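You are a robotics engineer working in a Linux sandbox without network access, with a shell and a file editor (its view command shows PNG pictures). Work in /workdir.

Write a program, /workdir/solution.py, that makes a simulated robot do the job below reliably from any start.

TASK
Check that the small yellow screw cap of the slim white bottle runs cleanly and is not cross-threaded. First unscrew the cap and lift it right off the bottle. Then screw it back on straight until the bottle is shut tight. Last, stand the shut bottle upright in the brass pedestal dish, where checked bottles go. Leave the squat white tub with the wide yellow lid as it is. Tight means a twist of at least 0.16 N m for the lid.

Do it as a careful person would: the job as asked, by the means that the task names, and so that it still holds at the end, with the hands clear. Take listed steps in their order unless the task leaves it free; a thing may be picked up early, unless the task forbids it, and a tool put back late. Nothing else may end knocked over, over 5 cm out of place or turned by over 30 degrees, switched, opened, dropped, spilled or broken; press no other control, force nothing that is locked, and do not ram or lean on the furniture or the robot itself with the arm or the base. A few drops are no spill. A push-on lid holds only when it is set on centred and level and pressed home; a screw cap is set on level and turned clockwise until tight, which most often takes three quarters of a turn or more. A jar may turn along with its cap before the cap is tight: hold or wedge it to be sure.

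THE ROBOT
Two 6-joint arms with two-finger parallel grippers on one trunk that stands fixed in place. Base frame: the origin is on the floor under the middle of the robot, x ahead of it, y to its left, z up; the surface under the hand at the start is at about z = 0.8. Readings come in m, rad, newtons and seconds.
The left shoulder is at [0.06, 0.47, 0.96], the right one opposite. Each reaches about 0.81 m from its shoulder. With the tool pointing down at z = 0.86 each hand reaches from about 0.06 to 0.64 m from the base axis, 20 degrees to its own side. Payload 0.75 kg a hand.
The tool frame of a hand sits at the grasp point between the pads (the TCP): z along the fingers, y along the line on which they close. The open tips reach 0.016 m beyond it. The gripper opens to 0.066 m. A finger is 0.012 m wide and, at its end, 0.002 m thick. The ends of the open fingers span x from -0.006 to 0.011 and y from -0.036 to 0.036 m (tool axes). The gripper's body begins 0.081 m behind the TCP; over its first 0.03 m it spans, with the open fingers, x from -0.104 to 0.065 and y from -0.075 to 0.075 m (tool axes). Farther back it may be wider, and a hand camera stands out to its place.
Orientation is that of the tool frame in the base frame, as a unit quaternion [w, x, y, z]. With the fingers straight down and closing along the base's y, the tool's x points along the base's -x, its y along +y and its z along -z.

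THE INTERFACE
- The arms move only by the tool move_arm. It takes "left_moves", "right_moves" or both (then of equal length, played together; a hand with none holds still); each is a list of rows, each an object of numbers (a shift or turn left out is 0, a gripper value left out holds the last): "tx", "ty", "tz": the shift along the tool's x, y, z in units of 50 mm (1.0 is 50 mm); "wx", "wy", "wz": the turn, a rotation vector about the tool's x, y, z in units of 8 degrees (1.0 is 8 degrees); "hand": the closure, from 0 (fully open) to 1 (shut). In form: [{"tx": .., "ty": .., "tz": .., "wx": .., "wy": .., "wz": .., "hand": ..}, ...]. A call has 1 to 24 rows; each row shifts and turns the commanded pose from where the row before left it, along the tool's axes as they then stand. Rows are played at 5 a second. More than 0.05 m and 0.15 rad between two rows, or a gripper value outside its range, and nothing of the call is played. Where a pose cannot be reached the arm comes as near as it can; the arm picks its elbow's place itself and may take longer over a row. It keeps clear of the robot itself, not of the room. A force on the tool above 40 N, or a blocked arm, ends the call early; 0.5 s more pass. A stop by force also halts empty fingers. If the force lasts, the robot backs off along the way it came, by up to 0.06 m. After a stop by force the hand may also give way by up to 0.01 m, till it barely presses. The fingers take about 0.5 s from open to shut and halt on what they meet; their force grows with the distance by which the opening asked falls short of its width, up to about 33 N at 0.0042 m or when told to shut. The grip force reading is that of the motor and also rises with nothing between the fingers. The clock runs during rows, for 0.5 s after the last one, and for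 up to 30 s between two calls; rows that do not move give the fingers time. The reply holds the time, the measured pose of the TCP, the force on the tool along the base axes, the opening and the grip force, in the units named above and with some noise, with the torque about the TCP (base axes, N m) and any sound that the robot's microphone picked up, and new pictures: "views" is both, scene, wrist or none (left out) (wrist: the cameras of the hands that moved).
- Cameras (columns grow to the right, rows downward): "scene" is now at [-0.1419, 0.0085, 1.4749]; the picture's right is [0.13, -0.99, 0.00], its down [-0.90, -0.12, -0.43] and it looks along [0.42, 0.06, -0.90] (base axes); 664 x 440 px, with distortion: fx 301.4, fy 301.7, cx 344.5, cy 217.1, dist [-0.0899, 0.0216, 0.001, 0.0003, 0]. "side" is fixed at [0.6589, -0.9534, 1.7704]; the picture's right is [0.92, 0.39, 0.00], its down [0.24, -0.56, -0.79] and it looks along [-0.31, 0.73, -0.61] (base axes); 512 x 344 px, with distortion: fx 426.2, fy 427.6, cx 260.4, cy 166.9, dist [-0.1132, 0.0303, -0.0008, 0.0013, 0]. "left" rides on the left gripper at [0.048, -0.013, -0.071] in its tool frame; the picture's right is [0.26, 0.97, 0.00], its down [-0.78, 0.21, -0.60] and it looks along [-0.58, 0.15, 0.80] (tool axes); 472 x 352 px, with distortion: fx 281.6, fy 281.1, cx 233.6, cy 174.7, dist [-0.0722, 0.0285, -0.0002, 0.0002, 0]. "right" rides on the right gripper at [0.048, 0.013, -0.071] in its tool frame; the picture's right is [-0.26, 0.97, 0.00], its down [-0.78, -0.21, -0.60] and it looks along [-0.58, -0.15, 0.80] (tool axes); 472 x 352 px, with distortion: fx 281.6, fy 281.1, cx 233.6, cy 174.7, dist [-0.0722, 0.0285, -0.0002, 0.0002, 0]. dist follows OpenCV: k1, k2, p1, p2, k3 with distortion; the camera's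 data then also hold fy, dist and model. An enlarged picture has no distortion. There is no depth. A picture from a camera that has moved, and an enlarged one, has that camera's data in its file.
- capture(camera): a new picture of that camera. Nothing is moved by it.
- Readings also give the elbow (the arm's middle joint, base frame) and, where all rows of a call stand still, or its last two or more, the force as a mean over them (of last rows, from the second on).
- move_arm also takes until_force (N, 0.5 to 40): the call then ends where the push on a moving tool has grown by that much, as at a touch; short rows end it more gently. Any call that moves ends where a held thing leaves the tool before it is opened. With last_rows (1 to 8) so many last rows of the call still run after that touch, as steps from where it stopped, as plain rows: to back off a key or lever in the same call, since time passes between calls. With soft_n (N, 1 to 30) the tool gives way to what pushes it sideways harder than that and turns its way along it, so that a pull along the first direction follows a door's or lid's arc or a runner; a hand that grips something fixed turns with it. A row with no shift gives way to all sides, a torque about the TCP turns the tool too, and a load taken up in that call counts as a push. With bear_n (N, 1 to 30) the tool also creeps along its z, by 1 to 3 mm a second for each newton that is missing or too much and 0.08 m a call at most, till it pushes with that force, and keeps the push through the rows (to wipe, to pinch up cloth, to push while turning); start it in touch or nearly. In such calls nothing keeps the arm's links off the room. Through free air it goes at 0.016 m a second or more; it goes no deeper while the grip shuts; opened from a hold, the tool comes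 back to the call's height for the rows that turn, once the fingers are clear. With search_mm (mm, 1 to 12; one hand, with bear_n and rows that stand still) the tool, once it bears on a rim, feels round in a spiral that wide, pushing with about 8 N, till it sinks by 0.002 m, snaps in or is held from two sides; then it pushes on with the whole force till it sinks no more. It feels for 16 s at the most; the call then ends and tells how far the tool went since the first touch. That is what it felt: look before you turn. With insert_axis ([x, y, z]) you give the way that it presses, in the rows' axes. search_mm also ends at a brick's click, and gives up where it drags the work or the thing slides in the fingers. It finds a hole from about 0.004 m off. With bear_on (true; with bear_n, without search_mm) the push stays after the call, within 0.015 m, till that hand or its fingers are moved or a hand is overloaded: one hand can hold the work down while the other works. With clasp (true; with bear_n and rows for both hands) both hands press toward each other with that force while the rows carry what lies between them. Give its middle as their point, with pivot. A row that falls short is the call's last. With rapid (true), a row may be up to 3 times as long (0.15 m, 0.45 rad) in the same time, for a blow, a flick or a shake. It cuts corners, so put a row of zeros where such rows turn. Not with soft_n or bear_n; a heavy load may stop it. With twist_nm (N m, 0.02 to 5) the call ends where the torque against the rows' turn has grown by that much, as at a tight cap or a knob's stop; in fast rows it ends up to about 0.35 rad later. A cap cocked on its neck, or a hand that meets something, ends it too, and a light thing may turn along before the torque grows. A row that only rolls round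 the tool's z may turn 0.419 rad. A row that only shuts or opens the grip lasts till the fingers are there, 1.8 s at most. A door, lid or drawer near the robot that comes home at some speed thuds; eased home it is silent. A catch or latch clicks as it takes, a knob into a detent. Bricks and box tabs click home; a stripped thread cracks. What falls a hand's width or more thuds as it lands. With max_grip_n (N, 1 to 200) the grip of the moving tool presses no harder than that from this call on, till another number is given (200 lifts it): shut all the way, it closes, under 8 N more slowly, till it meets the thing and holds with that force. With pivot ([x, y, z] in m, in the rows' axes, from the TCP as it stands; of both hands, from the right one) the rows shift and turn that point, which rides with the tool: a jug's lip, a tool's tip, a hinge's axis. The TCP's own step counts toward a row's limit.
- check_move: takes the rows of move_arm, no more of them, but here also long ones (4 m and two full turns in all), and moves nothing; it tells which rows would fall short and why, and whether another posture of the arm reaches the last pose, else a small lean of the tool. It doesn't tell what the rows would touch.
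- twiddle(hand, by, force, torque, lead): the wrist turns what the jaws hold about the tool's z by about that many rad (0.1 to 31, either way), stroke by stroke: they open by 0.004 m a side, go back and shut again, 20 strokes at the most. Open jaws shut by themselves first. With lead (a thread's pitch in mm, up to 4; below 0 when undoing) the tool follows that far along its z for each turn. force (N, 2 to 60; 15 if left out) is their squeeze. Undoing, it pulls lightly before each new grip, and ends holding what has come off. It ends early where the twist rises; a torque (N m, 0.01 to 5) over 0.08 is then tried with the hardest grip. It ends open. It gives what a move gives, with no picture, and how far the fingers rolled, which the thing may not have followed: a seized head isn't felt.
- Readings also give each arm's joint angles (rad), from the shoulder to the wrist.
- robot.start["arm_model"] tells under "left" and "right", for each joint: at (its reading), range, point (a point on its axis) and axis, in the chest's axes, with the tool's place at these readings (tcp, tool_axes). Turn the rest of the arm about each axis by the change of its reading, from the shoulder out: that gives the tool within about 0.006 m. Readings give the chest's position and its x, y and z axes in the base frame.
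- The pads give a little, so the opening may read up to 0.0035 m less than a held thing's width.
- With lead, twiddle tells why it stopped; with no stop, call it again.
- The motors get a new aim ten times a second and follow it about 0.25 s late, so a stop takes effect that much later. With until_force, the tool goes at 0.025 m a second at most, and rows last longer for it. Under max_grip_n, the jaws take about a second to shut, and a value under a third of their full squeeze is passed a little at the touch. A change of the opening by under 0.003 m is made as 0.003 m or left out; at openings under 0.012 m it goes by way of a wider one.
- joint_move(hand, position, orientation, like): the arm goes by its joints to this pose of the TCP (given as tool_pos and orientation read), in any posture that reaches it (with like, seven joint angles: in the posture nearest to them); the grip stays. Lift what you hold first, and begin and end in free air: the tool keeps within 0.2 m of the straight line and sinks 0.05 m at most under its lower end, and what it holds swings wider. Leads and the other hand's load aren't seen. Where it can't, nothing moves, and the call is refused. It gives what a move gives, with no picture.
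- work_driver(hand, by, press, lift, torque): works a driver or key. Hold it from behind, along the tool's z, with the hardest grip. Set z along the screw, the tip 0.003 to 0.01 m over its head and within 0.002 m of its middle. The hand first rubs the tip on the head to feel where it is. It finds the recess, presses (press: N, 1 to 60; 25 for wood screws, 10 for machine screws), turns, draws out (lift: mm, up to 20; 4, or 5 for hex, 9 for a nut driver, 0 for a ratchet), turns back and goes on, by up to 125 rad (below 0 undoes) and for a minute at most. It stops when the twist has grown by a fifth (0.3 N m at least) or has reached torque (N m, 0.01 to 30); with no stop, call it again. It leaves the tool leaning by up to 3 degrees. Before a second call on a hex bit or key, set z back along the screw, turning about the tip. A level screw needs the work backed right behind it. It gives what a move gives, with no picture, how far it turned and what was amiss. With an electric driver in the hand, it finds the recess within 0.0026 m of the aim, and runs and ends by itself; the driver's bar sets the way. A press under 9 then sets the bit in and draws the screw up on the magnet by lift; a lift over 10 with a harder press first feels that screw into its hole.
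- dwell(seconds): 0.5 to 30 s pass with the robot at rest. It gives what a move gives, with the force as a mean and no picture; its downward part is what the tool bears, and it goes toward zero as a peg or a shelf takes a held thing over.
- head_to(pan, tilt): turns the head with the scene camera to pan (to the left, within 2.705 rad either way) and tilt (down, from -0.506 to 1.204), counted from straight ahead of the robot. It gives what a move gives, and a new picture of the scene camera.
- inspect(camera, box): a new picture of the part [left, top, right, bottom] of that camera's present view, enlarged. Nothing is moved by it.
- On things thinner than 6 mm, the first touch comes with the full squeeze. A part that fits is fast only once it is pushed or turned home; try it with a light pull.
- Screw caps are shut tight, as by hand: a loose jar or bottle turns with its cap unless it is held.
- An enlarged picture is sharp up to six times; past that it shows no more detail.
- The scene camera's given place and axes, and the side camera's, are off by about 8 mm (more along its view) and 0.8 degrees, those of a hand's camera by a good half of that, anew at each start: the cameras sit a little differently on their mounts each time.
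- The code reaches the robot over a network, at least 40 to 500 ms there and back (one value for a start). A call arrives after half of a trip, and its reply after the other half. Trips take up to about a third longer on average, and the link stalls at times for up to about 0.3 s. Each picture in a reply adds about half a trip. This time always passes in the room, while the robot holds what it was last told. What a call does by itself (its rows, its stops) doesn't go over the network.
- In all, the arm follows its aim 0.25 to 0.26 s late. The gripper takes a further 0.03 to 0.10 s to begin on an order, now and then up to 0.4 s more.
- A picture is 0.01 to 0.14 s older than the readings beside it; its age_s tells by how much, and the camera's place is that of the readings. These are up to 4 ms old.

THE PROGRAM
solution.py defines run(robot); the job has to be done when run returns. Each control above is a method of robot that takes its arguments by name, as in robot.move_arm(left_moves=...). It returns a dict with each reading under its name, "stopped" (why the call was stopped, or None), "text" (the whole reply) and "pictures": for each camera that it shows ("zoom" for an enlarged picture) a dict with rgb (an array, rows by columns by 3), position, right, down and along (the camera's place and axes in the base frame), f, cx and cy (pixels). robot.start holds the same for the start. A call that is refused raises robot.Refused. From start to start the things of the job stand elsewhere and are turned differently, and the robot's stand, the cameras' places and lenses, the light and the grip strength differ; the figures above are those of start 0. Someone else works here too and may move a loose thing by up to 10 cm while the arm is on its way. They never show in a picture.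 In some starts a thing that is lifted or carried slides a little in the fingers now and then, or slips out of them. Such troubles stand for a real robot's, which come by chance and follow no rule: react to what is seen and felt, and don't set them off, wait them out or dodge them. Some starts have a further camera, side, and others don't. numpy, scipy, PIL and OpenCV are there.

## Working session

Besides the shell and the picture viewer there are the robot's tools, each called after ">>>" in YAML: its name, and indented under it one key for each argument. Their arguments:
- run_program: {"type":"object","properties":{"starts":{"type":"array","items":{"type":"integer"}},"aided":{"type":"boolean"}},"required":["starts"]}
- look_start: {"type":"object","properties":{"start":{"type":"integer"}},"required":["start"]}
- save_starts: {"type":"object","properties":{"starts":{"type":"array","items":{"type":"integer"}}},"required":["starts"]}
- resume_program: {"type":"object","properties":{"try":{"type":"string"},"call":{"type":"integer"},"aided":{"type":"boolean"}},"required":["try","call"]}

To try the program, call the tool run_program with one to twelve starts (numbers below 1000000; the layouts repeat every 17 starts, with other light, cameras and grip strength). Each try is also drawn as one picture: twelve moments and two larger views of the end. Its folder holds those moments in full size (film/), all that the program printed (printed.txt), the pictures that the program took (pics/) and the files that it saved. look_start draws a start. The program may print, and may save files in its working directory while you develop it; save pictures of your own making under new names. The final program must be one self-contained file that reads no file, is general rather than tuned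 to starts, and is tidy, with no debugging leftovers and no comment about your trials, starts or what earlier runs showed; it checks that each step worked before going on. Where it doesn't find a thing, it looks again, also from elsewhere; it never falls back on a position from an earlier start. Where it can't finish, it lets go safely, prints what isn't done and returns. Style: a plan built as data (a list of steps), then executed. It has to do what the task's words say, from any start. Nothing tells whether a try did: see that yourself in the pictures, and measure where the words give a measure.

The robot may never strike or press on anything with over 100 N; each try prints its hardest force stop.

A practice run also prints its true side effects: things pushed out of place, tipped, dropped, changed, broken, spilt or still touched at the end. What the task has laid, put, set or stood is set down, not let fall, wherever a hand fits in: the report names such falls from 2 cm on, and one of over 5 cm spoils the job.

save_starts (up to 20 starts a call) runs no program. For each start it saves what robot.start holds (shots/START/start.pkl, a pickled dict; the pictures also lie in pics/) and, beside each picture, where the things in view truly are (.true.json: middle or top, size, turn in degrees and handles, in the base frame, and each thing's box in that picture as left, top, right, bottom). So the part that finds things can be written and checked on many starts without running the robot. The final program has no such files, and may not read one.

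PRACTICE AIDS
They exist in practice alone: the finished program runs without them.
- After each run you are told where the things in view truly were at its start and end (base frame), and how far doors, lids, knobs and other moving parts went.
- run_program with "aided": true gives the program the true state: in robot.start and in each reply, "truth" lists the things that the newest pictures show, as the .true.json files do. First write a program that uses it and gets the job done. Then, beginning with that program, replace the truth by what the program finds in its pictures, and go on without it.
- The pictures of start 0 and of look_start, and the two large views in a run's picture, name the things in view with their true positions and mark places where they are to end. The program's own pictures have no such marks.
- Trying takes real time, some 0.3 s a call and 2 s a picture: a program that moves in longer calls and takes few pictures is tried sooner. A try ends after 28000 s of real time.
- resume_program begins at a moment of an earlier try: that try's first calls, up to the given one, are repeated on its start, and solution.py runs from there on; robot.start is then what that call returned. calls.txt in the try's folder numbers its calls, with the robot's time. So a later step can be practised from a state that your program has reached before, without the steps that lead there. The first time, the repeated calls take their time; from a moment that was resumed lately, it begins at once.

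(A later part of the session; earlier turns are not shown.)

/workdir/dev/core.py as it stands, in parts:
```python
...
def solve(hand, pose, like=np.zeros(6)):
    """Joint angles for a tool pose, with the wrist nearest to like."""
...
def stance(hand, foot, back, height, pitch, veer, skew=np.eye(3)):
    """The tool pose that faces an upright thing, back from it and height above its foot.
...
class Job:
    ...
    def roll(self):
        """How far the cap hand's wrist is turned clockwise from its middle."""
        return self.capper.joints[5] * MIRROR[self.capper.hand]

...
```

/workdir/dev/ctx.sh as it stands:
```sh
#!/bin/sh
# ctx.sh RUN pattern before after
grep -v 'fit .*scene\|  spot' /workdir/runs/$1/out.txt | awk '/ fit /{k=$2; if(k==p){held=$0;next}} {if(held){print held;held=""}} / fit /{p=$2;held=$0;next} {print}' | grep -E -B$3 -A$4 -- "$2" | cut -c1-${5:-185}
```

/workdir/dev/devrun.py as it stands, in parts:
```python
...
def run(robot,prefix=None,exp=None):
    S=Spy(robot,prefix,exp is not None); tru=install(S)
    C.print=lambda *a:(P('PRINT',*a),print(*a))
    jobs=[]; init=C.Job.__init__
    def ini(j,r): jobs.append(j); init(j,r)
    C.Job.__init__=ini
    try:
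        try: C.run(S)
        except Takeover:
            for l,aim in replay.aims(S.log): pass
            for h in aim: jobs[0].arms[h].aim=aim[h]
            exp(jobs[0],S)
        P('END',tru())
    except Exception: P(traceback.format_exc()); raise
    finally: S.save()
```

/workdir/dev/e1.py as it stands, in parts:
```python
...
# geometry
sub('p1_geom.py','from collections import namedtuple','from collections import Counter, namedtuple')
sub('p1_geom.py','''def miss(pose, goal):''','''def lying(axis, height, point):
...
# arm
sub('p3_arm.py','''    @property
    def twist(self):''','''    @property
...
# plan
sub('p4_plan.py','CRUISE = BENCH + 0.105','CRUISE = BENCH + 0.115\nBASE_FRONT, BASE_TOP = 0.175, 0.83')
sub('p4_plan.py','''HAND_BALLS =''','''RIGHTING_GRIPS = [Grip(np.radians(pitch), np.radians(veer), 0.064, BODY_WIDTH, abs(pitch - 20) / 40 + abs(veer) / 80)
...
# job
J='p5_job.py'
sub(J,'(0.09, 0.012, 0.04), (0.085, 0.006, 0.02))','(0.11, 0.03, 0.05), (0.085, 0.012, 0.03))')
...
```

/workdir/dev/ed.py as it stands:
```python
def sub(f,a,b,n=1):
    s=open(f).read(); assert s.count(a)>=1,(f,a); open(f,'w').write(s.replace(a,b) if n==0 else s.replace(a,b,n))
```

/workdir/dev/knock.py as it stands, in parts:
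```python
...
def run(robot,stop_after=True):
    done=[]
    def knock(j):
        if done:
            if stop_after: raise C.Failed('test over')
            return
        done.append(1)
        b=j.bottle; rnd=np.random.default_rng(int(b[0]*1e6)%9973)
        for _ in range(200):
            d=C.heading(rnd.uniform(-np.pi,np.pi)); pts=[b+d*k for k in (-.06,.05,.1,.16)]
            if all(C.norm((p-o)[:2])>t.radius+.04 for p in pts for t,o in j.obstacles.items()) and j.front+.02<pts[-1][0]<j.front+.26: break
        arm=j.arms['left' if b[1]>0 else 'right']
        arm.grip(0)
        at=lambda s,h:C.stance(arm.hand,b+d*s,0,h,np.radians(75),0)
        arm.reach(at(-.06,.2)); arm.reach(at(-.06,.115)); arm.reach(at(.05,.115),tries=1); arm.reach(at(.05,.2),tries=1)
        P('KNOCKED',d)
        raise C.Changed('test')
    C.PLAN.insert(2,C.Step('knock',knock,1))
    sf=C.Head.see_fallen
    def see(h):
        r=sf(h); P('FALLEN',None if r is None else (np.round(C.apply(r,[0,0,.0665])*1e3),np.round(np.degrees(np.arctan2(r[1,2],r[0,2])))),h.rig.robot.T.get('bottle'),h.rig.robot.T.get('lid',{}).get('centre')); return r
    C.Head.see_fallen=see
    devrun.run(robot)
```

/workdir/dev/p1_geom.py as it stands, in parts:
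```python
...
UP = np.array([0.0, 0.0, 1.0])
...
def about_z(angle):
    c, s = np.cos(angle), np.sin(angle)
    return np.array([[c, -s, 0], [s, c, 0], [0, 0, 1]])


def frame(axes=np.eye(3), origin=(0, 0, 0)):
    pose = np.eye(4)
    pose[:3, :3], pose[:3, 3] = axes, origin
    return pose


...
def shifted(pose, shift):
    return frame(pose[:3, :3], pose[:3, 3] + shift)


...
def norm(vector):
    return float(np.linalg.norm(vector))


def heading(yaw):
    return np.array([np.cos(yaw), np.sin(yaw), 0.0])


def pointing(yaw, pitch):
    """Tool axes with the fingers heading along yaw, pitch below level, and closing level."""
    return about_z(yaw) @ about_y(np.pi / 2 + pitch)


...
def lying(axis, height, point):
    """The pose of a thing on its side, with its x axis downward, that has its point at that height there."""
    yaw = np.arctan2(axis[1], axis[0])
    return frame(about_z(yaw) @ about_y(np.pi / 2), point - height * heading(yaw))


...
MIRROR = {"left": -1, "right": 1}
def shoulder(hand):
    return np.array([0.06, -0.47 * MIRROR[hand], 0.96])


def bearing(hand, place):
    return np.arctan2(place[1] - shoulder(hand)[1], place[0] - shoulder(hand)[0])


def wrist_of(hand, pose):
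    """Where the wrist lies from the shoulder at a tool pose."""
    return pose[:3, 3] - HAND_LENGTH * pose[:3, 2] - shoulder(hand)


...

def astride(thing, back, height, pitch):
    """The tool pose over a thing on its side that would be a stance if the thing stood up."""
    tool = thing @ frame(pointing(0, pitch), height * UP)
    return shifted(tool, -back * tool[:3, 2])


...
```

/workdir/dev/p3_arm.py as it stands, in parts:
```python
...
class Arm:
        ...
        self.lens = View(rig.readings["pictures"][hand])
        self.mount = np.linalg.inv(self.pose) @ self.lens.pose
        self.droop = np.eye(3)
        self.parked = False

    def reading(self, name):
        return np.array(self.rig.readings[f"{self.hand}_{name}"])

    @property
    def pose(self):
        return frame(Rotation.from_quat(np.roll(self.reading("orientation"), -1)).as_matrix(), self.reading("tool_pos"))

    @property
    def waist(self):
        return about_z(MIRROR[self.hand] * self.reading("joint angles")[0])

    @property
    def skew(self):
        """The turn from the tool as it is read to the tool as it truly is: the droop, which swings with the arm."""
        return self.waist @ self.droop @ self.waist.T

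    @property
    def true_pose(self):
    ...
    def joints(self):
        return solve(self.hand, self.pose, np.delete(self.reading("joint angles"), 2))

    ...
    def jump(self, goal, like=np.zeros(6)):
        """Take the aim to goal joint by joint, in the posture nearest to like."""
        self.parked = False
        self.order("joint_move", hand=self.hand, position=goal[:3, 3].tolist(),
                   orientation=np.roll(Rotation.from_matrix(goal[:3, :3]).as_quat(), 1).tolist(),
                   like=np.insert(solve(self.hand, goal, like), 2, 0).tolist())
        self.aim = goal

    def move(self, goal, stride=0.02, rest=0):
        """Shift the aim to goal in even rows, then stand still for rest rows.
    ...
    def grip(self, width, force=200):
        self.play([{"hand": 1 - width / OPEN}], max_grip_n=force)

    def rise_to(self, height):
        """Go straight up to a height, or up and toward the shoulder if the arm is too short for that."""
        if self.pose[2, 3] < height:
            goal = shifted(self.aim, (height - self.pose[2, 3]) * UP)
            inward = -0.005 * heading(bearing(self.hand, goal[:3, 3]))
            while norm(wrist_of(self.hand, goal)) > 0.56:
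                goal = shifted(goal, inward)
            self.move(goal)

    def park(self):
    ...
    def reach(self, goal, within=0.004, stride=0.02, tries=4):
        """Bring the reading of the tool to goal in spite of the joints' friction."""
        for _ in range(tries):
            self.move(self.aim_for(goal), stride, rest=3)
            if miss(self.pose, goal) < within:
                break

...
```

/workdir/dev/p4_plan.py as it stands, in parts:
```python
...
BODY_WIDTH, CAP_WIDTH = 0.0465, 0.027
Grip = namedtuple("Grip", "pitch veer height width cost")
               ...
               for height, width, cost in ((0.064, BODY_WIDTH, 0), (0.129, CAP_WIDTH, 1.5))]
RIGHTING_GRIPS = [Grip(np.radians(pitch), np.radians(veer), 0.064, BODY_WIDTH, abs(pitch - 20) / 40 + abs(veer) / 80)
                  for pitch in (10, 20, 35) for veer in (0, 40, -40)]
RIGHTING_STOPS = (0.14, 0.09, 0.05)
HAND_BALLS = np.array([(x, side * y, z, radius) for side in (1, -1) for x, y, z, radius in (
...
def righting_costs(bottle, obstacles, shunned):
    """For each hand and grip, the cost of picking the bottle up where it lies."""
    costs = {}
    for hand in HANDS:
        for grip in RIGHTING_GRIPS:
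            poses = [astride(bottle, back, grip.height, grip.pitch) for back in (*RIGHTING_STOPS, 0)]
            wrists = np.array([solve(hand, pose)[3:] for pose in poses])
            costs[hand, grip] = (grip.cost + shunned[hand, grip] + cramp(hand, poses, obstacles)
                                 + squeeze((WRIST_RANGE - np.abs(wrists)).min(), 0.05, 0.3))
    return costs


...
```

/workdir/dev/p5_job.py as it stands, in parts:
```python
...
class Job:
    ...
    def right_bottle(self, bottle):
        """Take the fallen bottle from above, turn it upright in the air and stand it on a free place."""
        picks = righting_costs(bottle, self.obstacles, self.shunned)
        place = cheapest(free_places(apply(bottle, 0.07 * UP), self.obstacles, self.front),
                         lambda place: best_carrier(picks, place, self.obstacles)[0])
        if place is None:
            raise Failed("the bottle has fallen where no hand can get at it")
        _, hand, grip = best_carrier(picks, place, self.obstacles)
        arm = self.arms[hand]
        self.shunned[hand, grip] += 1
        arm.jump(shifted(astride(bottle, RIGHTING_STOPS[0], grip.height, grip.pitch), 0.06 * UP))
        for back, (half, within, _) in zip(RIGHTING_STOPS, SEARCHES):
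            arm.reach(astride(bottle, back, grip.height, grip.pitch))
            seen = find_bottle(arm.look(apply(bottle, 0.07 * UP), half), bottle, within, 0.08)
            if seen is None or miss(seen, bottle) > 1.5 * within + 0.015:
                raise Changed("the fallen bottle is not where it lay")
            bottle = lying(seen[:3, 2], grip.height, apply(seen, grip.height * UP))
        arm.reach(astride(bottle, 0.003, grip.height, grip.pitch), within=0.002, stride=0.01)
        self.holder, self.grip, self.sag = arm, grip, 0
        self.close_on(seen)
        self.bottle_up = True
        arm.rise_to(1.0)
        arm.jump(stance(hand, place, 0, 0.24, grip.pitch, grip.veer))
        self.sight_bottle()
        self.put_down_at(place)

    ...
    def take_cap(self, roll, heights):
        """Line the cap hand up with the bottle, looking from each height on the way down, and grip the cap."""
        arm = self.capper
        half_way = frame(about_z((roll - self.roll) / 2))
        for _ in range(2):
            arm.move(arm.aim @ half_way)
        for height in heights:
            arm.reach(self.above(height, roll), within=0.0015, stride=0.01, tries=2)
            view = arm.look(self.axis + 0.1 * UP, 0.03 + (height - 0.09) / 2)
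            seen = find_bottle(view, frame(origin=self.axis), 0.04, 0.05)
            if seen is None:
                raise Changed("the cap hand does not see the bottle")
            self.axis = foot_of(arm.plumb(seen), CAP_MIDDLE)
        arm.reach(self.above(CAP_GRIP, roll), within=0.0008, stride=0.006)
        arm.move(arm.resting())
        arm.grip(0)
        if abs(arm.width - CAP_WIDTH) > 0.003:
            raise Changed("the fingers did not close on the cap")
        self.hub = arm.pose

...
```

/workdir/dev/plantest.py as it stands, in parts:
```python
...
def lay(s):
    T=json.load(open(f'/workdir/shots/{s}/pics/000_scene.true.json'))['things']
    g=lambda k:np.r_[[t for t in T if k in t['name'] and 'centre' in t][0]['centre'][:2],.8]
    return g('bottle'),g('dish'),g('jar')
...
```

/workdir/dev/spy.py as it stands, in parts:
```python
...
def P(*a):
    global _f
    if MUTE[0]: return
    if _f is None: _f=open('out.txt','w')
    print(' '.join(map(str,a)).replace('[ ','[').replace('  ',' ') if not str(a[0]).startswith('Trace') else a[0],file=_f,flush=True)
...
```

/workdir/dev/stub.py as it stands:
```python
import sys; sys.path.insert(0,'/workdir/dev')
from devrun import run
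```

```bash
cd /workdir/dev; for s in 0 15; do sh ctx.sh 024_start$s 'FALLEN' 0 22 170 | grep -v 'spot' | sed "s/{'name.*'centre'/ /; s/'size.*//" | head -26; done; grep -h FALLEN ../runs/024_start{1,4,7,9}/out.txt | sed "s/{'name.*'centre'/ /; s/'size.*//"
```

```text
FALLEN (array([259., 104., 824.]), np.float64(-114.0))  : [0.256, 0.101, 0.824], 
 place [0.2915 0.08  0.8  ]
41  reach [-0.6 -1.6 -0.8] l t46 p (240.3 61.1 954.9) dp (0.6 -0.2 -1.5) q6 -0.72 tw -0.05 w66.0 B (256 101 824) y156 t90 C (231 45 824) y156 t90
   fit 42 left BOTTLE d [-11.5 -1.8  3.9] at [274.5 163.1 831.3] tilt [-23.1 -52.4] [1.  1.  0.98]
43  reach [-0.1 -1.1 -1.9] l t48 p (236.2 75.4 910.9) dp (-1.3 0.9 -18.3) q6 -0.68 tw -0.04 w66.0 B (256 101 824) y156 t90 C (231 45 824) y156 t90
   fit 44 left BOTTLE d [1.7 0.1 -0.9] at [275.4 163.6 829.7] tilt [-22.4 -52.7] [1.  0.92 0.98]
45  reach [0.7 0.2 0.5] l t50 p (244.3 89.2 874.9) dp (-0.8 0.8 -0.7) q6 -0.67 tw -0.05 w66.0 B (256 101 824) y156 t90 C (231 45 824) y156 t90
   fit 46 left BOTTLE d [1.4 -0.5 -0.9] at [276.7 163.1 827.7] tilt [-22.4 -52.7] [1.  0.75 0.93]
47  reach [0. -0.4 -1. ] l t53 p (251.3 102.9 828.5) dp (-1.5 0.3 -2.1) q6 -0.65 tw -0.03 w66.0 B (256 101 824) y156 t90 C (231 45 824) y156 t90
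50  grip F33 l t57 p (251.6 104.9 826.8) dp (-1.2 3.1 -4.3) q6 -0.65 tw -0.04 w45.8 B (254 102 823) y157 t90 C (230 46 823) y157 t90
   fit 51 left BOTTLE d [-2.9 -4.9 -1.5] at [287.5 191.5 823.8] tilt [-22.1 -52.8] [0.87 0.18 0.29]
 held True w46 [276.2 165. 826.2] tilt [-21.7 -53. ] grip at -65.0 true foot-seat [ 18.2 -212.9 -37. ] tilt 90 dish [262. 376. 838.]
PRINT Could not find the bottle, the dish and the tub: the robot refused joint_move: it found no way there; nothing moved. Trying again.
   >> 53 move_arm ["left hand out of reach, approached as far as the arm can: row 14 (row 14: the arm can't take that pose from this posture; short by 0.003 m and 0.087 r
   >> 54 move_arm ["left hand out of reach, approached as far as the arm can: row 1 (row 1: the arm can't take that pose from this posture; short by 0.006 m and 0.105 rad
   >> 55 move_arm ["left hand out of reach, approached as far as the arm can: row 1 (row 1: the arm can't take that pose from this posture; short by 0.005 m and 0.087 rad
PRINT Stopped: the robot refused joint_move: it found no way there; nothing moved. Not done: find the bottle, the dish and the tub; knock; take hold of the bottle; grip t
56  reach [-0.2 2.8 -0.5] l t68 p (271.8 175.3 979.5) dp (0.1 3.4 -2.1) q6 -3.06 tw -0.08 w45.8 B (267 168 975) y-132 t3 C (266 172 1036) y-132 t3
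   fit 57 left BOTTLE d [1.8 -2.1 8.1] at [273.8 166.5 886.8] tilt [-0.4 4.2] [0.82 0.17 0.37]
 held True w46 [273.8 168.7 912.9] tilt [-0.5 3.7] grip at -66.9 true foot-seat [ 6.1 -212.4  48.7] tilt 3 dish [262. 376. 838.]
 place [0.3115 0.1  0.8  ]
FALLEN (array([361., -259., 824.]), np.float64(-112.0))  : [0.365, -0.253, 0.824], 
 place [0.3951 -0.18  0.8  ]
40  reach [0.8 -0.2 0.4] r t43 p (344.8 -301.9 956.1) dp (0.7 -1.9 -0.9) q6 2.17 tw 0.00 w66.0 B (365 -253 824) y158 t90 C (342 -310 824) y158 t90
   fit 41 right BOTTLE d [5.3 8. 5.5] at [392.8 -190.7 832.9] tilt [-23.1 -52.4] [1.  1.  0.98]
42  reach [-2.1 -0.8 -0.4] r t45 p (352.4 -278.2 913.9) dp (-1.2 -2 -0.8) q6 2.24 tw -0.02 w66.0 B (365 -253 824) y158 t90 C (342 -310 824) y158 t90
   fit 43 right BOTTLE d [-0.6 -0.7 -1.4] at [392.4 -191.5 831. ] tilt [-23.3 -52.3] [0.98 1.  0.96]
44  reach [-0.1 -0.7 1. ] r t47 p (359.3 -266.3 876.5) dp (-0.7 -2 -0.3) q6 2.21 tw 0.05 w66.0 B (365 -253 824) y158 t90 C (342 -310 824) y158 t90
   fit 45 right BOTTLE d [0.4 -0.6 -0.8] at [392.8 -192.2 829.5] tilt [-23.4 -52.3] [0.95 0.75 0.95]
46  reach [0.1 0.3 0.1] r t50 p (366.4 -251.3 830.7) dp (-4 -2.8 -3.7) q6 2.14 tw 0.07 w66.0 B (365 -253 824) y158 t90 C (342 -310 824) y158 t90
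49  grip F29 r t54 p (367.8 -250.4 830.9) dp (-2.7 -1.2 -3.9) q6 2.12 tw 0.09 w47.1 B (366 -253 824) y159 t90 C (343 -310 824) y159 t90
   fit 50 right BOTTLE d [1.5 0.8 -1.6] at [408.2 -158.2 825.9] tilt [-22.7 -52.6] [0.71 0.33 0.25]
 held True w47 [393.9 -192.1 827.7] tilt [-23.2 -52.4] grip at -63.8 true foot-seat [-13.1 -309.3 -36. ] tilt 90 dish [404. 118. 838.]
   >> 51 move_arm ['stopped in row 6 (right hand): the held thing left the tool; the commanded pose is now the measured one']
PRINT Could not find the bottle, the dish and the tub: the right arm was stopped in row 6 (right hand): the held thing left the tool. Trying again.
54  reach [1.4 0.9 3.6] r t61 p (362.5 -264 968.4) dp (-2.1 0.2 -10.8) q6 2.36 tw -0.05 w65.6 B (359 -240 824) y158 t90 C (336 -296 824) y158 t90
56  parked r t65 p (302.6 -498.6 1090.5) dp (2.6 1.4 -9.5) q6 -0.12 tw -0.01 w65.6 B (359 -240 824) y158 t90 C (336 -296 824) y158 t90
STEP 56 find the bottle, the dish and the tub t65
FALLEN (array([355., -246., 824.]), np.float64(-112.0))  : [0.359, -0.24, 0.824], 
 place [0.3951 -0.16  0.8  ]
65  reach [0.5 -0.7 2.2] r t75 p (347.5 -267 964.2) dp (0.5 -2.3 0.9) q6 2.47 tw 0.01 w65.6 B (359 -240 824) y158 t90 C (336 -296 824) y158 t90
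   fit 66 right BOTTLE d [4.1 8.5 4.7] at [386.9 -177.1 831.9] tilt [-23.8 -52.1] [1.  0.92 0.96]
67  reach [-1.2 0. -0.5] r t77 p (352.7 -249.6 917.1) dp (-1 -2.2 -1.9) q6 2.53 tw 0.02 w65.6 B (359 -240 824) y158 t90 C (336 -296 824) y158 t90
   fit 68 right BOTTLE d [-0.1 -0.5 -0.9] at [386.8 -177.7 830.1] tilt [-23.8 -52.1] [0.98 0.58 0.93]
69  reach [0.5 0.1 1.3] r t79 p (357.1 -243.8 878.6) dp (0.4 -1.6 0) q6 2.52 tw 0.02 w65.6 B (359 -240 824) y158 t90 C (336 -296 824) y158 t90
   fit 70 right BOTTLE d [0.6 -0.3 -0.8] at [387.5 -178.1 828.7] tilt [-23.9 -52.1] [0.98 0.33 0.96]
71  reach [0.2 1.5 0.5] r t81 p (360.8 -235.3 830.8) dp (0.3 -0.9 -0.8) q6 2.51 tw 0.01 w65.6 B (359 -240 824) y158 t90 C (336 -296 824) y158 t90
FALLEN None  : [0.424, 0.239, 0.824], 
FALLEN (array([398., -228., 824.]), np.float64(-12.0))  : [0.392, -0.233, 0.824], 
FALLEN (array([436., 82., 824.]), np.float64(-8.0))  : [0.431, 0.098, 0.824], 
FALLEN (array([413., -19., 824.]), np.float64(-19.0))  : [0.417, -0.02, 0.824], 
```

```bash
cd /workdir/dev; cat > ../solution.py <<'E'
import sys; sys.path.insert(0,'/workdir/dev')
import core as C, numpy as np
from scipy.spatial.transform import Rotation
np.set_printoptions(precision=2,suppress=True)
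def run(robot):
    r=robot.start; hand='left'
    print(r['left_tool_pos'],r['left_joint angles'])
    def tryj(tag,goal,like):
        q=C.solve(hand,goal)
        kw=dict(hand=hand,position=goal[:3,3].tolist(),orientation=np.roll(Rotation.from_matrix(goal[:3,:3]).as_quat(),1).tolist())
        if like: kw['like']=np.insert(q,2,0).tolist()
        try: x=robot.joint_move(**kw); print(tag,'ok',q,np.array(x['left_joint angles'])); return True
        except robot.Refused as e: print(tag,'refused',q,str(e)[:60])
    place=np.array([.2915,.08,.8])
    for h,p,like in ((.24,20,1),(.24,20,0),(.2,20,1),(.3,20,1),(.24,35,1),(.24,50,1),(.24,70,1)):
        if tryj((h,p,like),C.stance(hand,place,0,h,np.radians(p),0),like): break
    for p in (35,20,10): tryj(p,C.stance(hand,place,0,.24,np.radians(p),0),1)
E
sed -n 50,54p ../runs/024_start0/calls.txt | cut -c1-200
```

```text
50 57.1 s move_arm
51 57.2 s inspect
52 59.9 s move_arm
53 63.7 s move_arm
54 64.6 s move_arm
```

>>> resume_program:
  try: "024_start0"
  call: 52
  aided: true

```text
start 0: the program ran to its end; ended at 66 s after 8 calls; force stops 0; side effects: nail remover is still touched; picture: runs/025_start0/film.png
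truly, at the start (base frame, m): micellar water bottle middle [0.286, 0.172, 0.866], turned 171.0 degrees; pedestal dish top [0.262, 0.376, 0.856], turned 107.0 degrees; pedestal dish middle [0.262, 0.376, 0.838], turned 107.0 degrees; lid middle [0.286, 0.172, 0.927], turned 171.0 degrees; neck scarf middle [0.661, -0.451, 0.805], its own corners [[0.482, -0.262, 0.809], [0.478, -0.609, 0.805], [0.82, -0.625, 0.812], [0.825, -0.279, 0.805]], 100% lying open; fourth bench drawer middle [0.408, -0.568, 0.673], slid to 0.0 (shut 0.0, open 0.34); right yoke tassel cord middle [0.624, 0.511, 0.805]; lid middle [0.33, -0.12, 0.848], turned -90.0 degrees; polish dauber middle [0.52, -0.13, 0.837], turned -90.0 degrees; body butter jar middle [0.33, -0.12, 0.825], turned -90.0 degrees; lint roller middle [0.52, -0.78, 0.826], turned -90.0 degrees; right neck tassel cord middle [0.696, 0.535, 0.805]
truly, at the end (base frame, m): micellar water bottle middle [0.284, 0.07, 1.035], turned -137.0 degrees; pedestal dish top [0.262, 0.376, 0.856], turned 107.0 degrees; lid middle [0.277, 0.083, 1.094], turned -137.0 degrees; lid middle [0.33, -0.12, 0.848], turned -90.0 degrees; body butter jar middle [0.33, -0.12, 0.825], turned -90.0 degrees; polish lid middle [0.53, -0.04, 0.815], turned -90.0 degrees; pedestal dish middle [0.262, 0.376, 0.838], turned 107.0 degrees; polish tin middle [0.53, -0.04, 0.808], turned -90.0 degrees; polish dauber middle [0.52, -0.13, 0.837], turned -90.0 degrees; fourth bench drawer middle [0.408, -0.568, 0.673], slid to 0.0 (shut 0.0, open 0.34); shoe brush middle [0.625, -0.1, 0.82], turned -85.0 degrees
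truly, parts that move: fourth bench drawer slides from 0 (shut) to 340 (open) mm: 0 at the start, 0 to 0 on the way, 0 at the end
[0.2526, 0.1029, 0.981] [1.203, 0.407, 0.0, 1.318, -0.243, 1.716, -0.766]
(0.24, 20, 1) refused [ 1.04 -0.16  2.29  0.   -0.2  -0.  ] it found no way there; nothing moved
(0.24, 20, 0) refused [ 1.04 -0.16  2.29  0.   -0.2  -0.  ] it found no way there; nothing moved
(0.2, 20, 1) refused [ 1.04 -0.07  2.35  0.   -0.36 -0.  ] it found no way there; nothing moved
(0.3, 20, 1) refused [ 1.04 -0.26  2.16 -0.    0.02  0.  ] it found no way there; nothing moved
(0.24, 35, 1) ok [ 1.04 -0.16  2.11 -0.    0.23  0.  ] [ 1.03 -0.12  0.    2.11 -0.01  0.24  0.01]
35 ok [ 1.04 -0.16  2.11 -0.    0.23  0.  ] [ 1.03 -0.12  0.    2.11  0.    0.24  0.  ]
20 ok [ 1.04 -0.16  2.29  0.   -0.2  -0.  ] [ 1.03 -0.13  0.    2.29  0.01 -0.19 -0.01]
10 ok [ 1.04 -0.12  2.37  0.   -0.51 -0.  ] [ 1.03 -0.11  0.    2.37 -0.01 -0.5   0.01]
```

```bash
cd /workdir/dev; cat > e2.py <<'E'
from ed import sub
sub('p1_geom.py','''def astride(thing, back, height, pitch):
    """The tool pose over a thing on its side that would be a stance if the thing stood up."""
    tool = thing @ frame(pointing(0, pitch), height * UP)
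''','''def astride(hand, thing, back, height, pitch):
    """The tool pose over a thing on its side, leaning toward the shoulder, that is a stance once the thing stands."""
    tool = thing @ frame(pointing(0.55 * thing[:3, 1] @ (thing[:3, 3] - shoulder(hand)), pitch), height * UP)
''')
sub('p4_plan.py','''RIGHTING_GRIPS = [Grip(np.radians(pitch), np.radians(veer), 0.064, BODY_WIDTH, abs(pitch - 20) / 40 + abs(veer) / 80)
                  for pitch in (10, 20, 35) for veer in (0, 40, -40)]
RIGHTING_STOPS = (0.14, 0.09, 0.05)''','''RIGHTING_GRIPS = [Grip(np.radians(pitch), np.radians(veer), height, BODY_WIDTH, abs(pitch - 30) / 40 + abs(veer) / 80)
                  for pitch, height in ((7, 0.074), (20, 0.064), (35, 0.064)) for veer in (0, 40, -40)]
RIGHTING_STOPS = (0.075, 0.075, 0.05, 0.006)''')
sub('p4_plan.py','astride(bottle, back, grip.height, grip.pitch) for back in (*RIGHTING_STOPS, 0)]','astride(hand, bottle, back, grip.height, grip.pitch) for back in RIGHTING_STOPS]')
J='p5_job.py'
sub(J,'''        arm.jump(shifted(astride(bottle, RIGHTING_STOPS[0], grip.height, grip.pitch), 0.06 * UP))
''','''        arm.jump(arm.raised(astride(hand, bottle, RIGHTING_STOPS[0], grip.height, grip.pitch), 0.1))
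''')
sub(J,'arm.reach(astride(bottle, back,','arm.reach(astride(hand, bottle, back,')
sub(J,'astride(bottle, 0.003,','astride(hand, bottle, RIGHTING_STOPS[-1],')
sub(J,'''        arm.jump(stance(hand, place, 0, 0.24, grip.pitch, grip.veer))
''','''        arm.roll_to(0)
        for pitch in (np.radians(60), grip.pitch):
            arm.move(stance(hand, place, 0, 0.22, pitch, grip.veer))
''')
sub(J,'''    @property
    def roll(self):
        """How far the cap hand's wrist is turned clockwise from its middle."""
        return self.capper.joints[5] * MIRROR[self.capper.hand]

''','')
sub(J,'''        half_way = frame(about_z((roll - self.roll) / 2))
        for _ in range(2):
            arm.move(arm.aim @ half_way)
''','''        arm.roll_to(roll)
''')
sub(J,'self.roll','arm.roll',0)
A='p3_arm.py'
sub(A,'''    @property
    def width(self):''','''    @property
    def roll(self):
        """How far the wrist is turned clockwise from its middle."""
        return self.joints[5] * MIRROR[self.hand]

    @property
    def width(self):''')
sub(A,'''    def rise_to(self, height):
        """Go straight up to a height, or up and toward the shoulder if the arm is too short for that."""
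        if self.pose[2, 3] < height:
            goal = shifted(self.aim, (height - self.pose[2, 3]) * UP)
            inward = -0.005 * heading(bearing(self.hand, goal[:3, 3]))
            while norm(wrist_of(self.hand, goal)) > 0.56:
                goal = shifted(goal, inward)
            self.move(goal)
''','''    def roll_to(self, roll):
        half_way = frame(about_z((roll - self.roll) / 2))
        for _ in range(2):
            self.move(self.aim @ half_way)

    def raised(self, pose, rise):
        """The pose straight above, or above and toward the shoulder if the arm is too short for that."""
        pose = shifted(pose, rise * UP)
        inward = -0.005 * heading(bearing(self.hand, pose[:3, 3]))
        while norm(wrist_of(self.hand, pose)) > 0.56:
            pose = shifted(pose, inward)
        return pose

    def rise_to(self, height):
        if self.pose[2, 3] < height:
            self.move(self.raised(self.aim, height - self.pose[2, 3]))
''')
E
python3 e2.py; sh build.sh; cat > t3.py <<'E'
from plantest import *
rnd=np.random.default_rng(1); n=ok=0; why={}
for s in range(17):
    b,d,t=lay(s); ob={C.THE_DISH:d,C.THE_TUB:t}; front={.33:.2,.38:.25,.43:.3,.415:.3}[round(t[0],3)]; row=''
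    for k in range(12):
        h=C.heading(k*np.pi/6); c=b+h*.085+np.cross(h,C.UP)*rnd.normal()*.02+.024*C.UP
        pts=[c+h*a for a in(-.06,0,.06)]
        if any(C.norm((p-o)[:2])<r+.02 for p in pts for o,r in((d,.036),(t,.036))) or c[0]<front: row+='-'; continue
        L=C.lying(h,.0665,c)
        f=min(C.righting_costs(L,ob,C.Counter()).values())<np.inf
        g=min(C.righting_costs(L,{},C.Counter()).values())<np.inf
        n+=1; ok+=f; row+='o' if f else 'B' if g else 'R'
    print(s,row,end='  ')
print(ok,n)
E
python3 t3.py
```

```text
0 ooBoBooooooo  1 RoBBBBoooooR  2 RRRB-BBB--oo  3 RRRooooB-Boo  4 ooooo--ooB-B  5 oB-ooooooo-o  6 oRooB--BBooo  7 ooooo---oooo  8 RRoooooo--oo  9 ooooooooB-BB  10 ooBooooo-Boo  11 ooB--BoooooR  12 ooooo---oooo  13 oooooo-ooB--  14 ooooooooB---  15 ooooooooo-oo  16 oooooo-ooooo  134 173
```

```bash
cd /workdir/dev; cat > ../solution.py <<'E'
import sys; sys.path.insert(0,'/workdir/dev')
from knock import run
E
sed -i 's/    devrun.run(robot)/    devrun.QUIET=True; devrun.run(robot)/' knock.py
python3 - <<'E'
from ed import sub
sub('devrun.py',"C.print=lambda *a:(P('PRINT',*a),print(*a))","C.print=lambda *a:(P('PRINT',*a),print(*[x[:110] for x in a]))")
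E
```

```text
(no output)
```

>>> run_program:
  starts: [0,4,9,15,12,16]
  aided: true

```text
start 0: the program ran to its end; ended at 138 s after 111 calls; force stops 0; side effects: none; picture: runs/026_start0/film.png
truly, at the start (base frame, m): micellar water bottle middle [0.286, 0.172, 0.866], turned 171.0 degrees; pedestal dish top [0.262, 0.376, 0.856], turned 107.0 degrees; pedestal dish middle [0.262, 0.376, 0.838], turned 107.0 degrees; lid middle [0.286, 0.172, 0.927], turned 171.0 degrees; neck scarf middle [0.661, -0.451, 0.805], its own corners [[0.482, -0.262, 0.809], [0.478, -0.609, 0.805], [0.82, -0.625, 0.812], [0.825, -0.279, 0.805]], 100% lying open; fourth bench drawer middle [0.408, -0.568, 0.673], slid to 0.0 (shut 0.0, open 0.34); right yoke tassel cord middle [0.624, 0.511, 0.805]; lid middle [0.33, -0.12, 0.848], turned -90.0 degrees; polish dauber middle [0.52, -0.13, 0.837], turned -90.0 degrees; body butter jar middle [0.33, -0.12, 0.825], turned -90.0 degrees; lint roller middle [0.52, -0.78, 0.826], turned -90.0 degrees; right neck tassel cord middle [0.696, 0.535, 0.805]
truly, at the end (base frame, m): micellar water bottle middle [0.281, 0.11, 0.866], turned 77.0 degrees; pedestal dish top [0.262, 0.376, 0.856], turned 107.0 degrees; pedestal dish middle [0.262, 0.376, 0.838], turned 107.0 degrees; lid middle [0.281, 0.11, 0.927], turned 77.0 degrees; right yoke tassel cord middle [0.624, 0.511, 0.805]; fourth bench drawer middle [0.408, -0.568, 0.673], slid to 0.0 (shut 0.0, open 0.34)
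truly, parts that move: fourth bench drawer slides from 0 (shut) to 340 (open) mm: 0 at the start, 0 to 0 on the way, 0 at the end; third bench drawer slides from 0 (shut) to 340 (open) mm: -0 at the start, -0 to -0 on the way, -0 at the end
Could not knock: test. Trying again.
Could not find the bottle, the dish and the tub: the right arm was stopped in row 8 (right hand): the held thi
Stopped: test over. Not done: knock; take hold of the bottle; grip the cap; unscrew the cap; lift the cap righ

start 4: the program ran to its end; ended at 108 s after 81 calls; force stops 0; side effects: none; picture: runs/026_start4/film.png
truly, at the start (base frame, m): micellar water bottle middle [0.323, -0.201, 0.866], turned 66.0 degrees; pedestal dish top [0.385, 0.038, 0.856], turned -106.0 degrees; pedestal dish middle [0.385, 0.038, 0.838], turned -106.0 degrees; lid middle [0.323, -0.201, 0.927], turned 66.0 degrees; lid middle [0.38, -0.317, 0.848], turned -90.0 degrees; body butter jar middle [0.38, -0.317, 0.825], turned -90.0 degrees; polish lid middle [0.58, -0.09, 0.815], turned -90.0 degrees; polish tin middle [0.58, -0.09, 0.808], turned -90.0 degrees; polish dauber middle [0.57, -0.18, 0.837], turned -90.0 degrees; third bench drawer middle [0.458, -0.113, 0.673], slid to -0.0 (shut 0.0, open 0.34)
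truly, at the end (base frame, m): micellar water bottle middle [0.375, -0.129, 0.866], turned -156.0 degrees; pedestal dish top [0.385, 0.038, 0.856], turned -106.0 degrees; lid middle [0.38, -0.317, 0.848], turned -90.0 degrees; body butter jar middle [0.38, -0.317, 0.825], turned -90.0 degrees; lid middle [0.375, -0.129, 0.927], turned -156.0 degrees
truly, parts that move: third bench drawer slides from 0 (shut) to 340 (open) mm: -0 at the start, -0 to -0 on the way, -0 at the end; fourth bench drawer slides from 0 (shut) to 340 (open) mm: 0 at the start, 0 to 0 on the way, 0 at the end
Could not knock: test. Trying again.
Stopped: test over. Not done: knock; take hold of the bottle; grip the cap; unscrew the cap; lift the cap righ

start 9: the program ran to its end; ended at 102 s after 81 calls; force stops 0; side effects: none; picture: runs/026_start9/film.png
truly, at the start (base frame, m): micellar water bottle middle [0.319, -0.052, 0.866], turned -36.0 degrees; pedestal dish top [0.298, 0.338, 0.856], turned 3.0 degrees; lid middle [0.319, -0.052, 0.927], turned -36.0 degrees; lid middle [0.33, -0.182, 0.848], turned -90.0 degrees; body butter jar middle [0.33, -0.182, 0.825], turned -90.0 degrees; pedestal dish middle [0.298, 0.338, 0.838], turned 3.0 degrees; polish lid middle [0.53, -0.09, 0.815], turned -90.0 degrees; polish dauber middle [0.52, -0.18, 0.837], turned -90.0 degrees; polish tin middle [0.53, -0.09, 0.808], turned -90.0 degrees; shoe brush middle [0.625, -0.15, 0.82], turned -85.0 degrees
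truly, at the end (base frame, m): micellar water bottle middle [0.288, 0.058, 0.866], turned 23.0 degrees; pedestal dish top [0.298, 0.338, 0.856], turned 3.0 degrees; pedestal dish middle [0.298, 0.338, 0.838], turned 3.0 degrees; lid middle [0.33, -0.182, 0.848], turned -90.0 degrees; body butter jar middle [0.33, -0.182, 0.825], turned -90.0 degrees; right yoke tassel cord middle [0.624, 0.461, 0.805]
Could not knock: test. Trying again.
Stopped: test over. Not done: knock; take hold of the bottle; grip the cap; unscrew the cap; lift the cap righ

start 15: the program ran to its end; ended at 91 s after 80 calls; force stops 0; side effects: none; picture: runs/026_start15/film.png
truly, at the start (base frame, m): micellar water bottle middle [0.393, -0.182, 0.866], turned 129.0 degrees; pedestal dish top [0.404, 0.118, 0.856], turned 155.0 degrees; lid middle [0.393, -0.182, 0.927], turned 129.0 degrees; pedestal dish middle [0.404, 0.118, 0.838], turned 155.0 degrees; lid middle [0.415, -0.36, 0.848], turned -90.0 degrees; body butter jar middle [0.415, -0.36, 0.825], turned -90.0 degrees; polish dauber middle [0.57, -0.18, 0.837], turned -90.0 degrees; polish lid middle [0.58, -0.09, 0.815], turned -90.0 degrees; polish tin middle [0.58, -0.09, 0.808], turned -90.0 degrees
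truly, at the end (base frame, m): micellar water bottle middle [0.412, -0.175, 0.866], turned -2.0 degrees; pedestal dish top [0.404, 0.118, 0.856], turned 155.0 degrees; lid middle [0.415, -0.36, 0.848], turned -90.0 degrees; body butter jar middle [0.415, -0.36, 0.825], turned -90.0 degrees; lid middle [0.412, -0.175, 0.927], turned -2.0 degrees
truly, parts that move: third bench drawer slides from 0 (shut) to 340 (open) mm: -0 at the start, -0 to -0 on the way, -0 at the end
Could not knock: test. Trying again.
Stopped: test over. Not done: knock; take hold of the bottle; grip the cap; unscrew the cap; lift the cap righ

start 12: the program ran to its end; ended at 104 s after 83 calls; force stops 0; side effects: none; picture: runs/026_start12/film.png
truly, at the start (base frame, m): micellar water bottle middle [0.342, -0.202, 0.866], turned -42.0 degrees; pedestal dish top [0.431, 0.033, 0.856], turned 46.0 degrees; lid middle [0.342, -0.202, 0.927], turned -42.0 degrees; pedestal dish middle [0.431, 0.033, 0.838], turned 46.0 degrees; lid middle [0.43, -0.399, 0.848], turned -90.0 degrees; body butter jar middle [0.43, -0.399, 0.825], turned -90.0 degrees; polish lid middle [0.63, 0.01, 0.815], turned -90.0 degrees; polish dauber middle [0.62, -0.08, 0.837], turned -90.0 degrees; polish tin middle [0.63, 0.01, 0.808], turned -90.0 degrees; third bench drawer middle [0.508, -0.013, 0.673], slid to -0.0 (shut 0.0, open 0.34)
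truly, at the end (base frame, m): micellar water bottle middle [0.406, -0.188, 0.866], turned 77.0 degrees; pedestal dish top [0.431, 0.033, 0.856], turned 46.0 degrees; lid middle [0.43, -0.399, 0.848], turned -90.0 degrees; body butter jar middle [0.43, -0.399, 0.825], turned -90.0 degrees; lid middle [0.406, -0.188, 0.927], turned 77.0 degrees
truly, parts that move: third bench drawer slides from 0 (shut) to 340 (open) mm: -0 at the start, -0 to -0 on the way, -0 at the end; fourth bench drawer slides from 0 (shut) to 340 (open) mm: 0 at the start, 0 to 0 on the way, 0 at the end
Could not knock: test. Trying again.
Stopped: test over. Not done: knock; take hold of the bottle; grip the cap; unscrew the cap; lift the cap righ

start 16: the program ran to its end; ended at 36 s after 38 calls; force stops 0; side effects: nail remover tipped; picture: runs/026_start16/film.png
truly, at the start (base frame, m): micellar water bottle middle [0.382, -0.215, 0.866], turned -54.0 degrees; pedestal dish top [0.457, 0.112, 0.856], turned 0.0 degrees; lid middle [0.382, -0.215, 0.927], turned -54.0 degrees; pedestal dish middle [0.457, 0.112, 0.838], turned 0.0 degrees; lid middle [0.43, -0.419, 0.848], turned -90.0 degrees; body butter jar middle [0.43, -0.419, 0.825], turned -90.0 degrees; polish lid middle [0.63, -0.09, 0.815], turned -90.0 degrees
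truly, at the end (base frame, m): micellar water bottle middle [0.443, -0.337, 0.824], turned -99.0 degrees; pedestal dish top [0.457, 0.112, 0.856], turned 0.0 degrees; lid middle [0.43, -0.419, 0.848], turned -90.0 degrees; body butter jar middle [0.43, -0.419, 0.825], turned -90.0 degrees; lid middle [0.503, -0.347, 0.824], turned -99.0 degrees
truly, parts that move: third bench drawer slides from 0 (shut) to 340 (open) mm: -0 at the start, -0 to -0 on the way, -0 at the end
Could not knock: test. Trying again.
Stopped: the bottle has fallen where no hand can get at it. Not done: find the bottle, the dish and the tub; k
```

```bash
cd /workdir/dev; sh ctx.sh 026_start0 'held thing left' 6 3 170 | grep -v 'spot' | head -14; grep -l "held thing left" ../runs/*/out.txt; for f in $(grep -l "held thing left" ../runs/*/out.txt); do grep -m1 -o ">> .*row [0-9]* ([a-z]* hand): the held" $f; done; cat ../runs/026_start0/printed.txt | head -5 | cut -c1-200; ls ../runs/026_start0
```

```text
45  reach [-0.1 0.5 -0.6] r t49 p (311.2 25.2 870.3) dp (-1.4 -4.4 -7) q6 1.12 tw 0.02 w66.0 B (304 48 824) y62 t90 C (358 20 824) y62 t90
   fit 46 right BOTTLE d [0.5 0. -0.1] at [245.2 73.1 827.6] tilt [51.5 -25.1] [1.  0.75 0.96]
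49  reach [-0.2 0.5 -0.4] r t55 p (303.6 43.2 831.1) dp (-4.2 -3.1 -26) q6 1.13 tw -0.07 w66.0 B (304 48 824) y62 t90 C (358 20 824) y62 t90
52  grip F32 r t59 p (303.8 41.5 830.9) dp (-1.8 -2.9 -7.2) q6 1.12 tw -0.01 w46.5 B (303 46 824) y62 t90 C (357 18 824) y62 t90
   fit 53 right BOTTLE d [12.7 -6.9 -2.1] at [225.6 82. 821.6] tilt [51.4 -25.1] [0.71 0.4 0.43]
 held True w46 [246.9 72. 824.6] tilt [51.2 -25.8] grip at -64.5 true foot-seat [-18. -299.4 -36. ] tilt 90 dish [262. 376. 838.]
   >> 54 move_arm ['stopped in row 8 (right hand): the held thing left the tool; the commanded pose is now the measured one']
PRINT Could not find the bottle, the dish and the tub: the right arm was stopped in row 8 (right hand): the held thing left the tool. Trying again.
57  reach [-0.4 0.4 8.8] r t68 p (310.9 22.8 1003.4) dp (-1.8 0.9 -19.1) q6 1.31 tw -0.01 w66.0 B (241 -64 823) y63 t90 C (295 -92 823) y63 t90
59  parked r t70 p (305 -499.1 1095.1) dp (5 0.9 -4.9) q6 -0.12 tw -0.02 w66.0 B (241 -64 823) y63 t90 C (295 -92 823) y63 t90
STEP 59 find the bottle, the dish and the tub t70
../runs/004_start0/out.txt
../runs/018_start14/out.txt
../runs/018_start3/out.txt
../runs/018_start8/out.txt
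../runs/022_start16/out.txt
../runs/022_start3/out.txt
../runs/022_start8/out.txt
../runs/024_start15/out.txt
../runs/026_start0/out.txt
>> ['stopped in row 1 (left hand): the held
>> 235 move_arm ['stopped in row 4 (right hand): the held
>> 356 move_arm ['stopped in row 10 (left hand): the held
>> 41 move_arm ['stopped in row 13 (left hand): the held
>> 166 move_arm ['stopped in row 8 (right hand): the held
>> 162 move_arm ['stopped in row 10 (left hand): the held
>> 41 move_arm ['stopped in row 11 (left hand): the held
>> 51 move_arm ['stopped in row 6 (right hand): the held
>> 54 move_arm ['stopped in row 8 (right hand): the held
Could not knock: test. Trying again.
Could not find the bottle, the dish and the tub: the right arm was stopped in row 8 (right hand): the held thi
Stopped: test over. Not done: knock; take hold of the bottle; grip the cap; unscrew the cap; lift the cap righ
calls.txt
film
film.png
log.pkl
out.txt
pics
printed.txt
solution.py
start.pkl
```

```bash
cd /workdir/dev; cp stub.py ../solution.py
```

```text
(no output)
```

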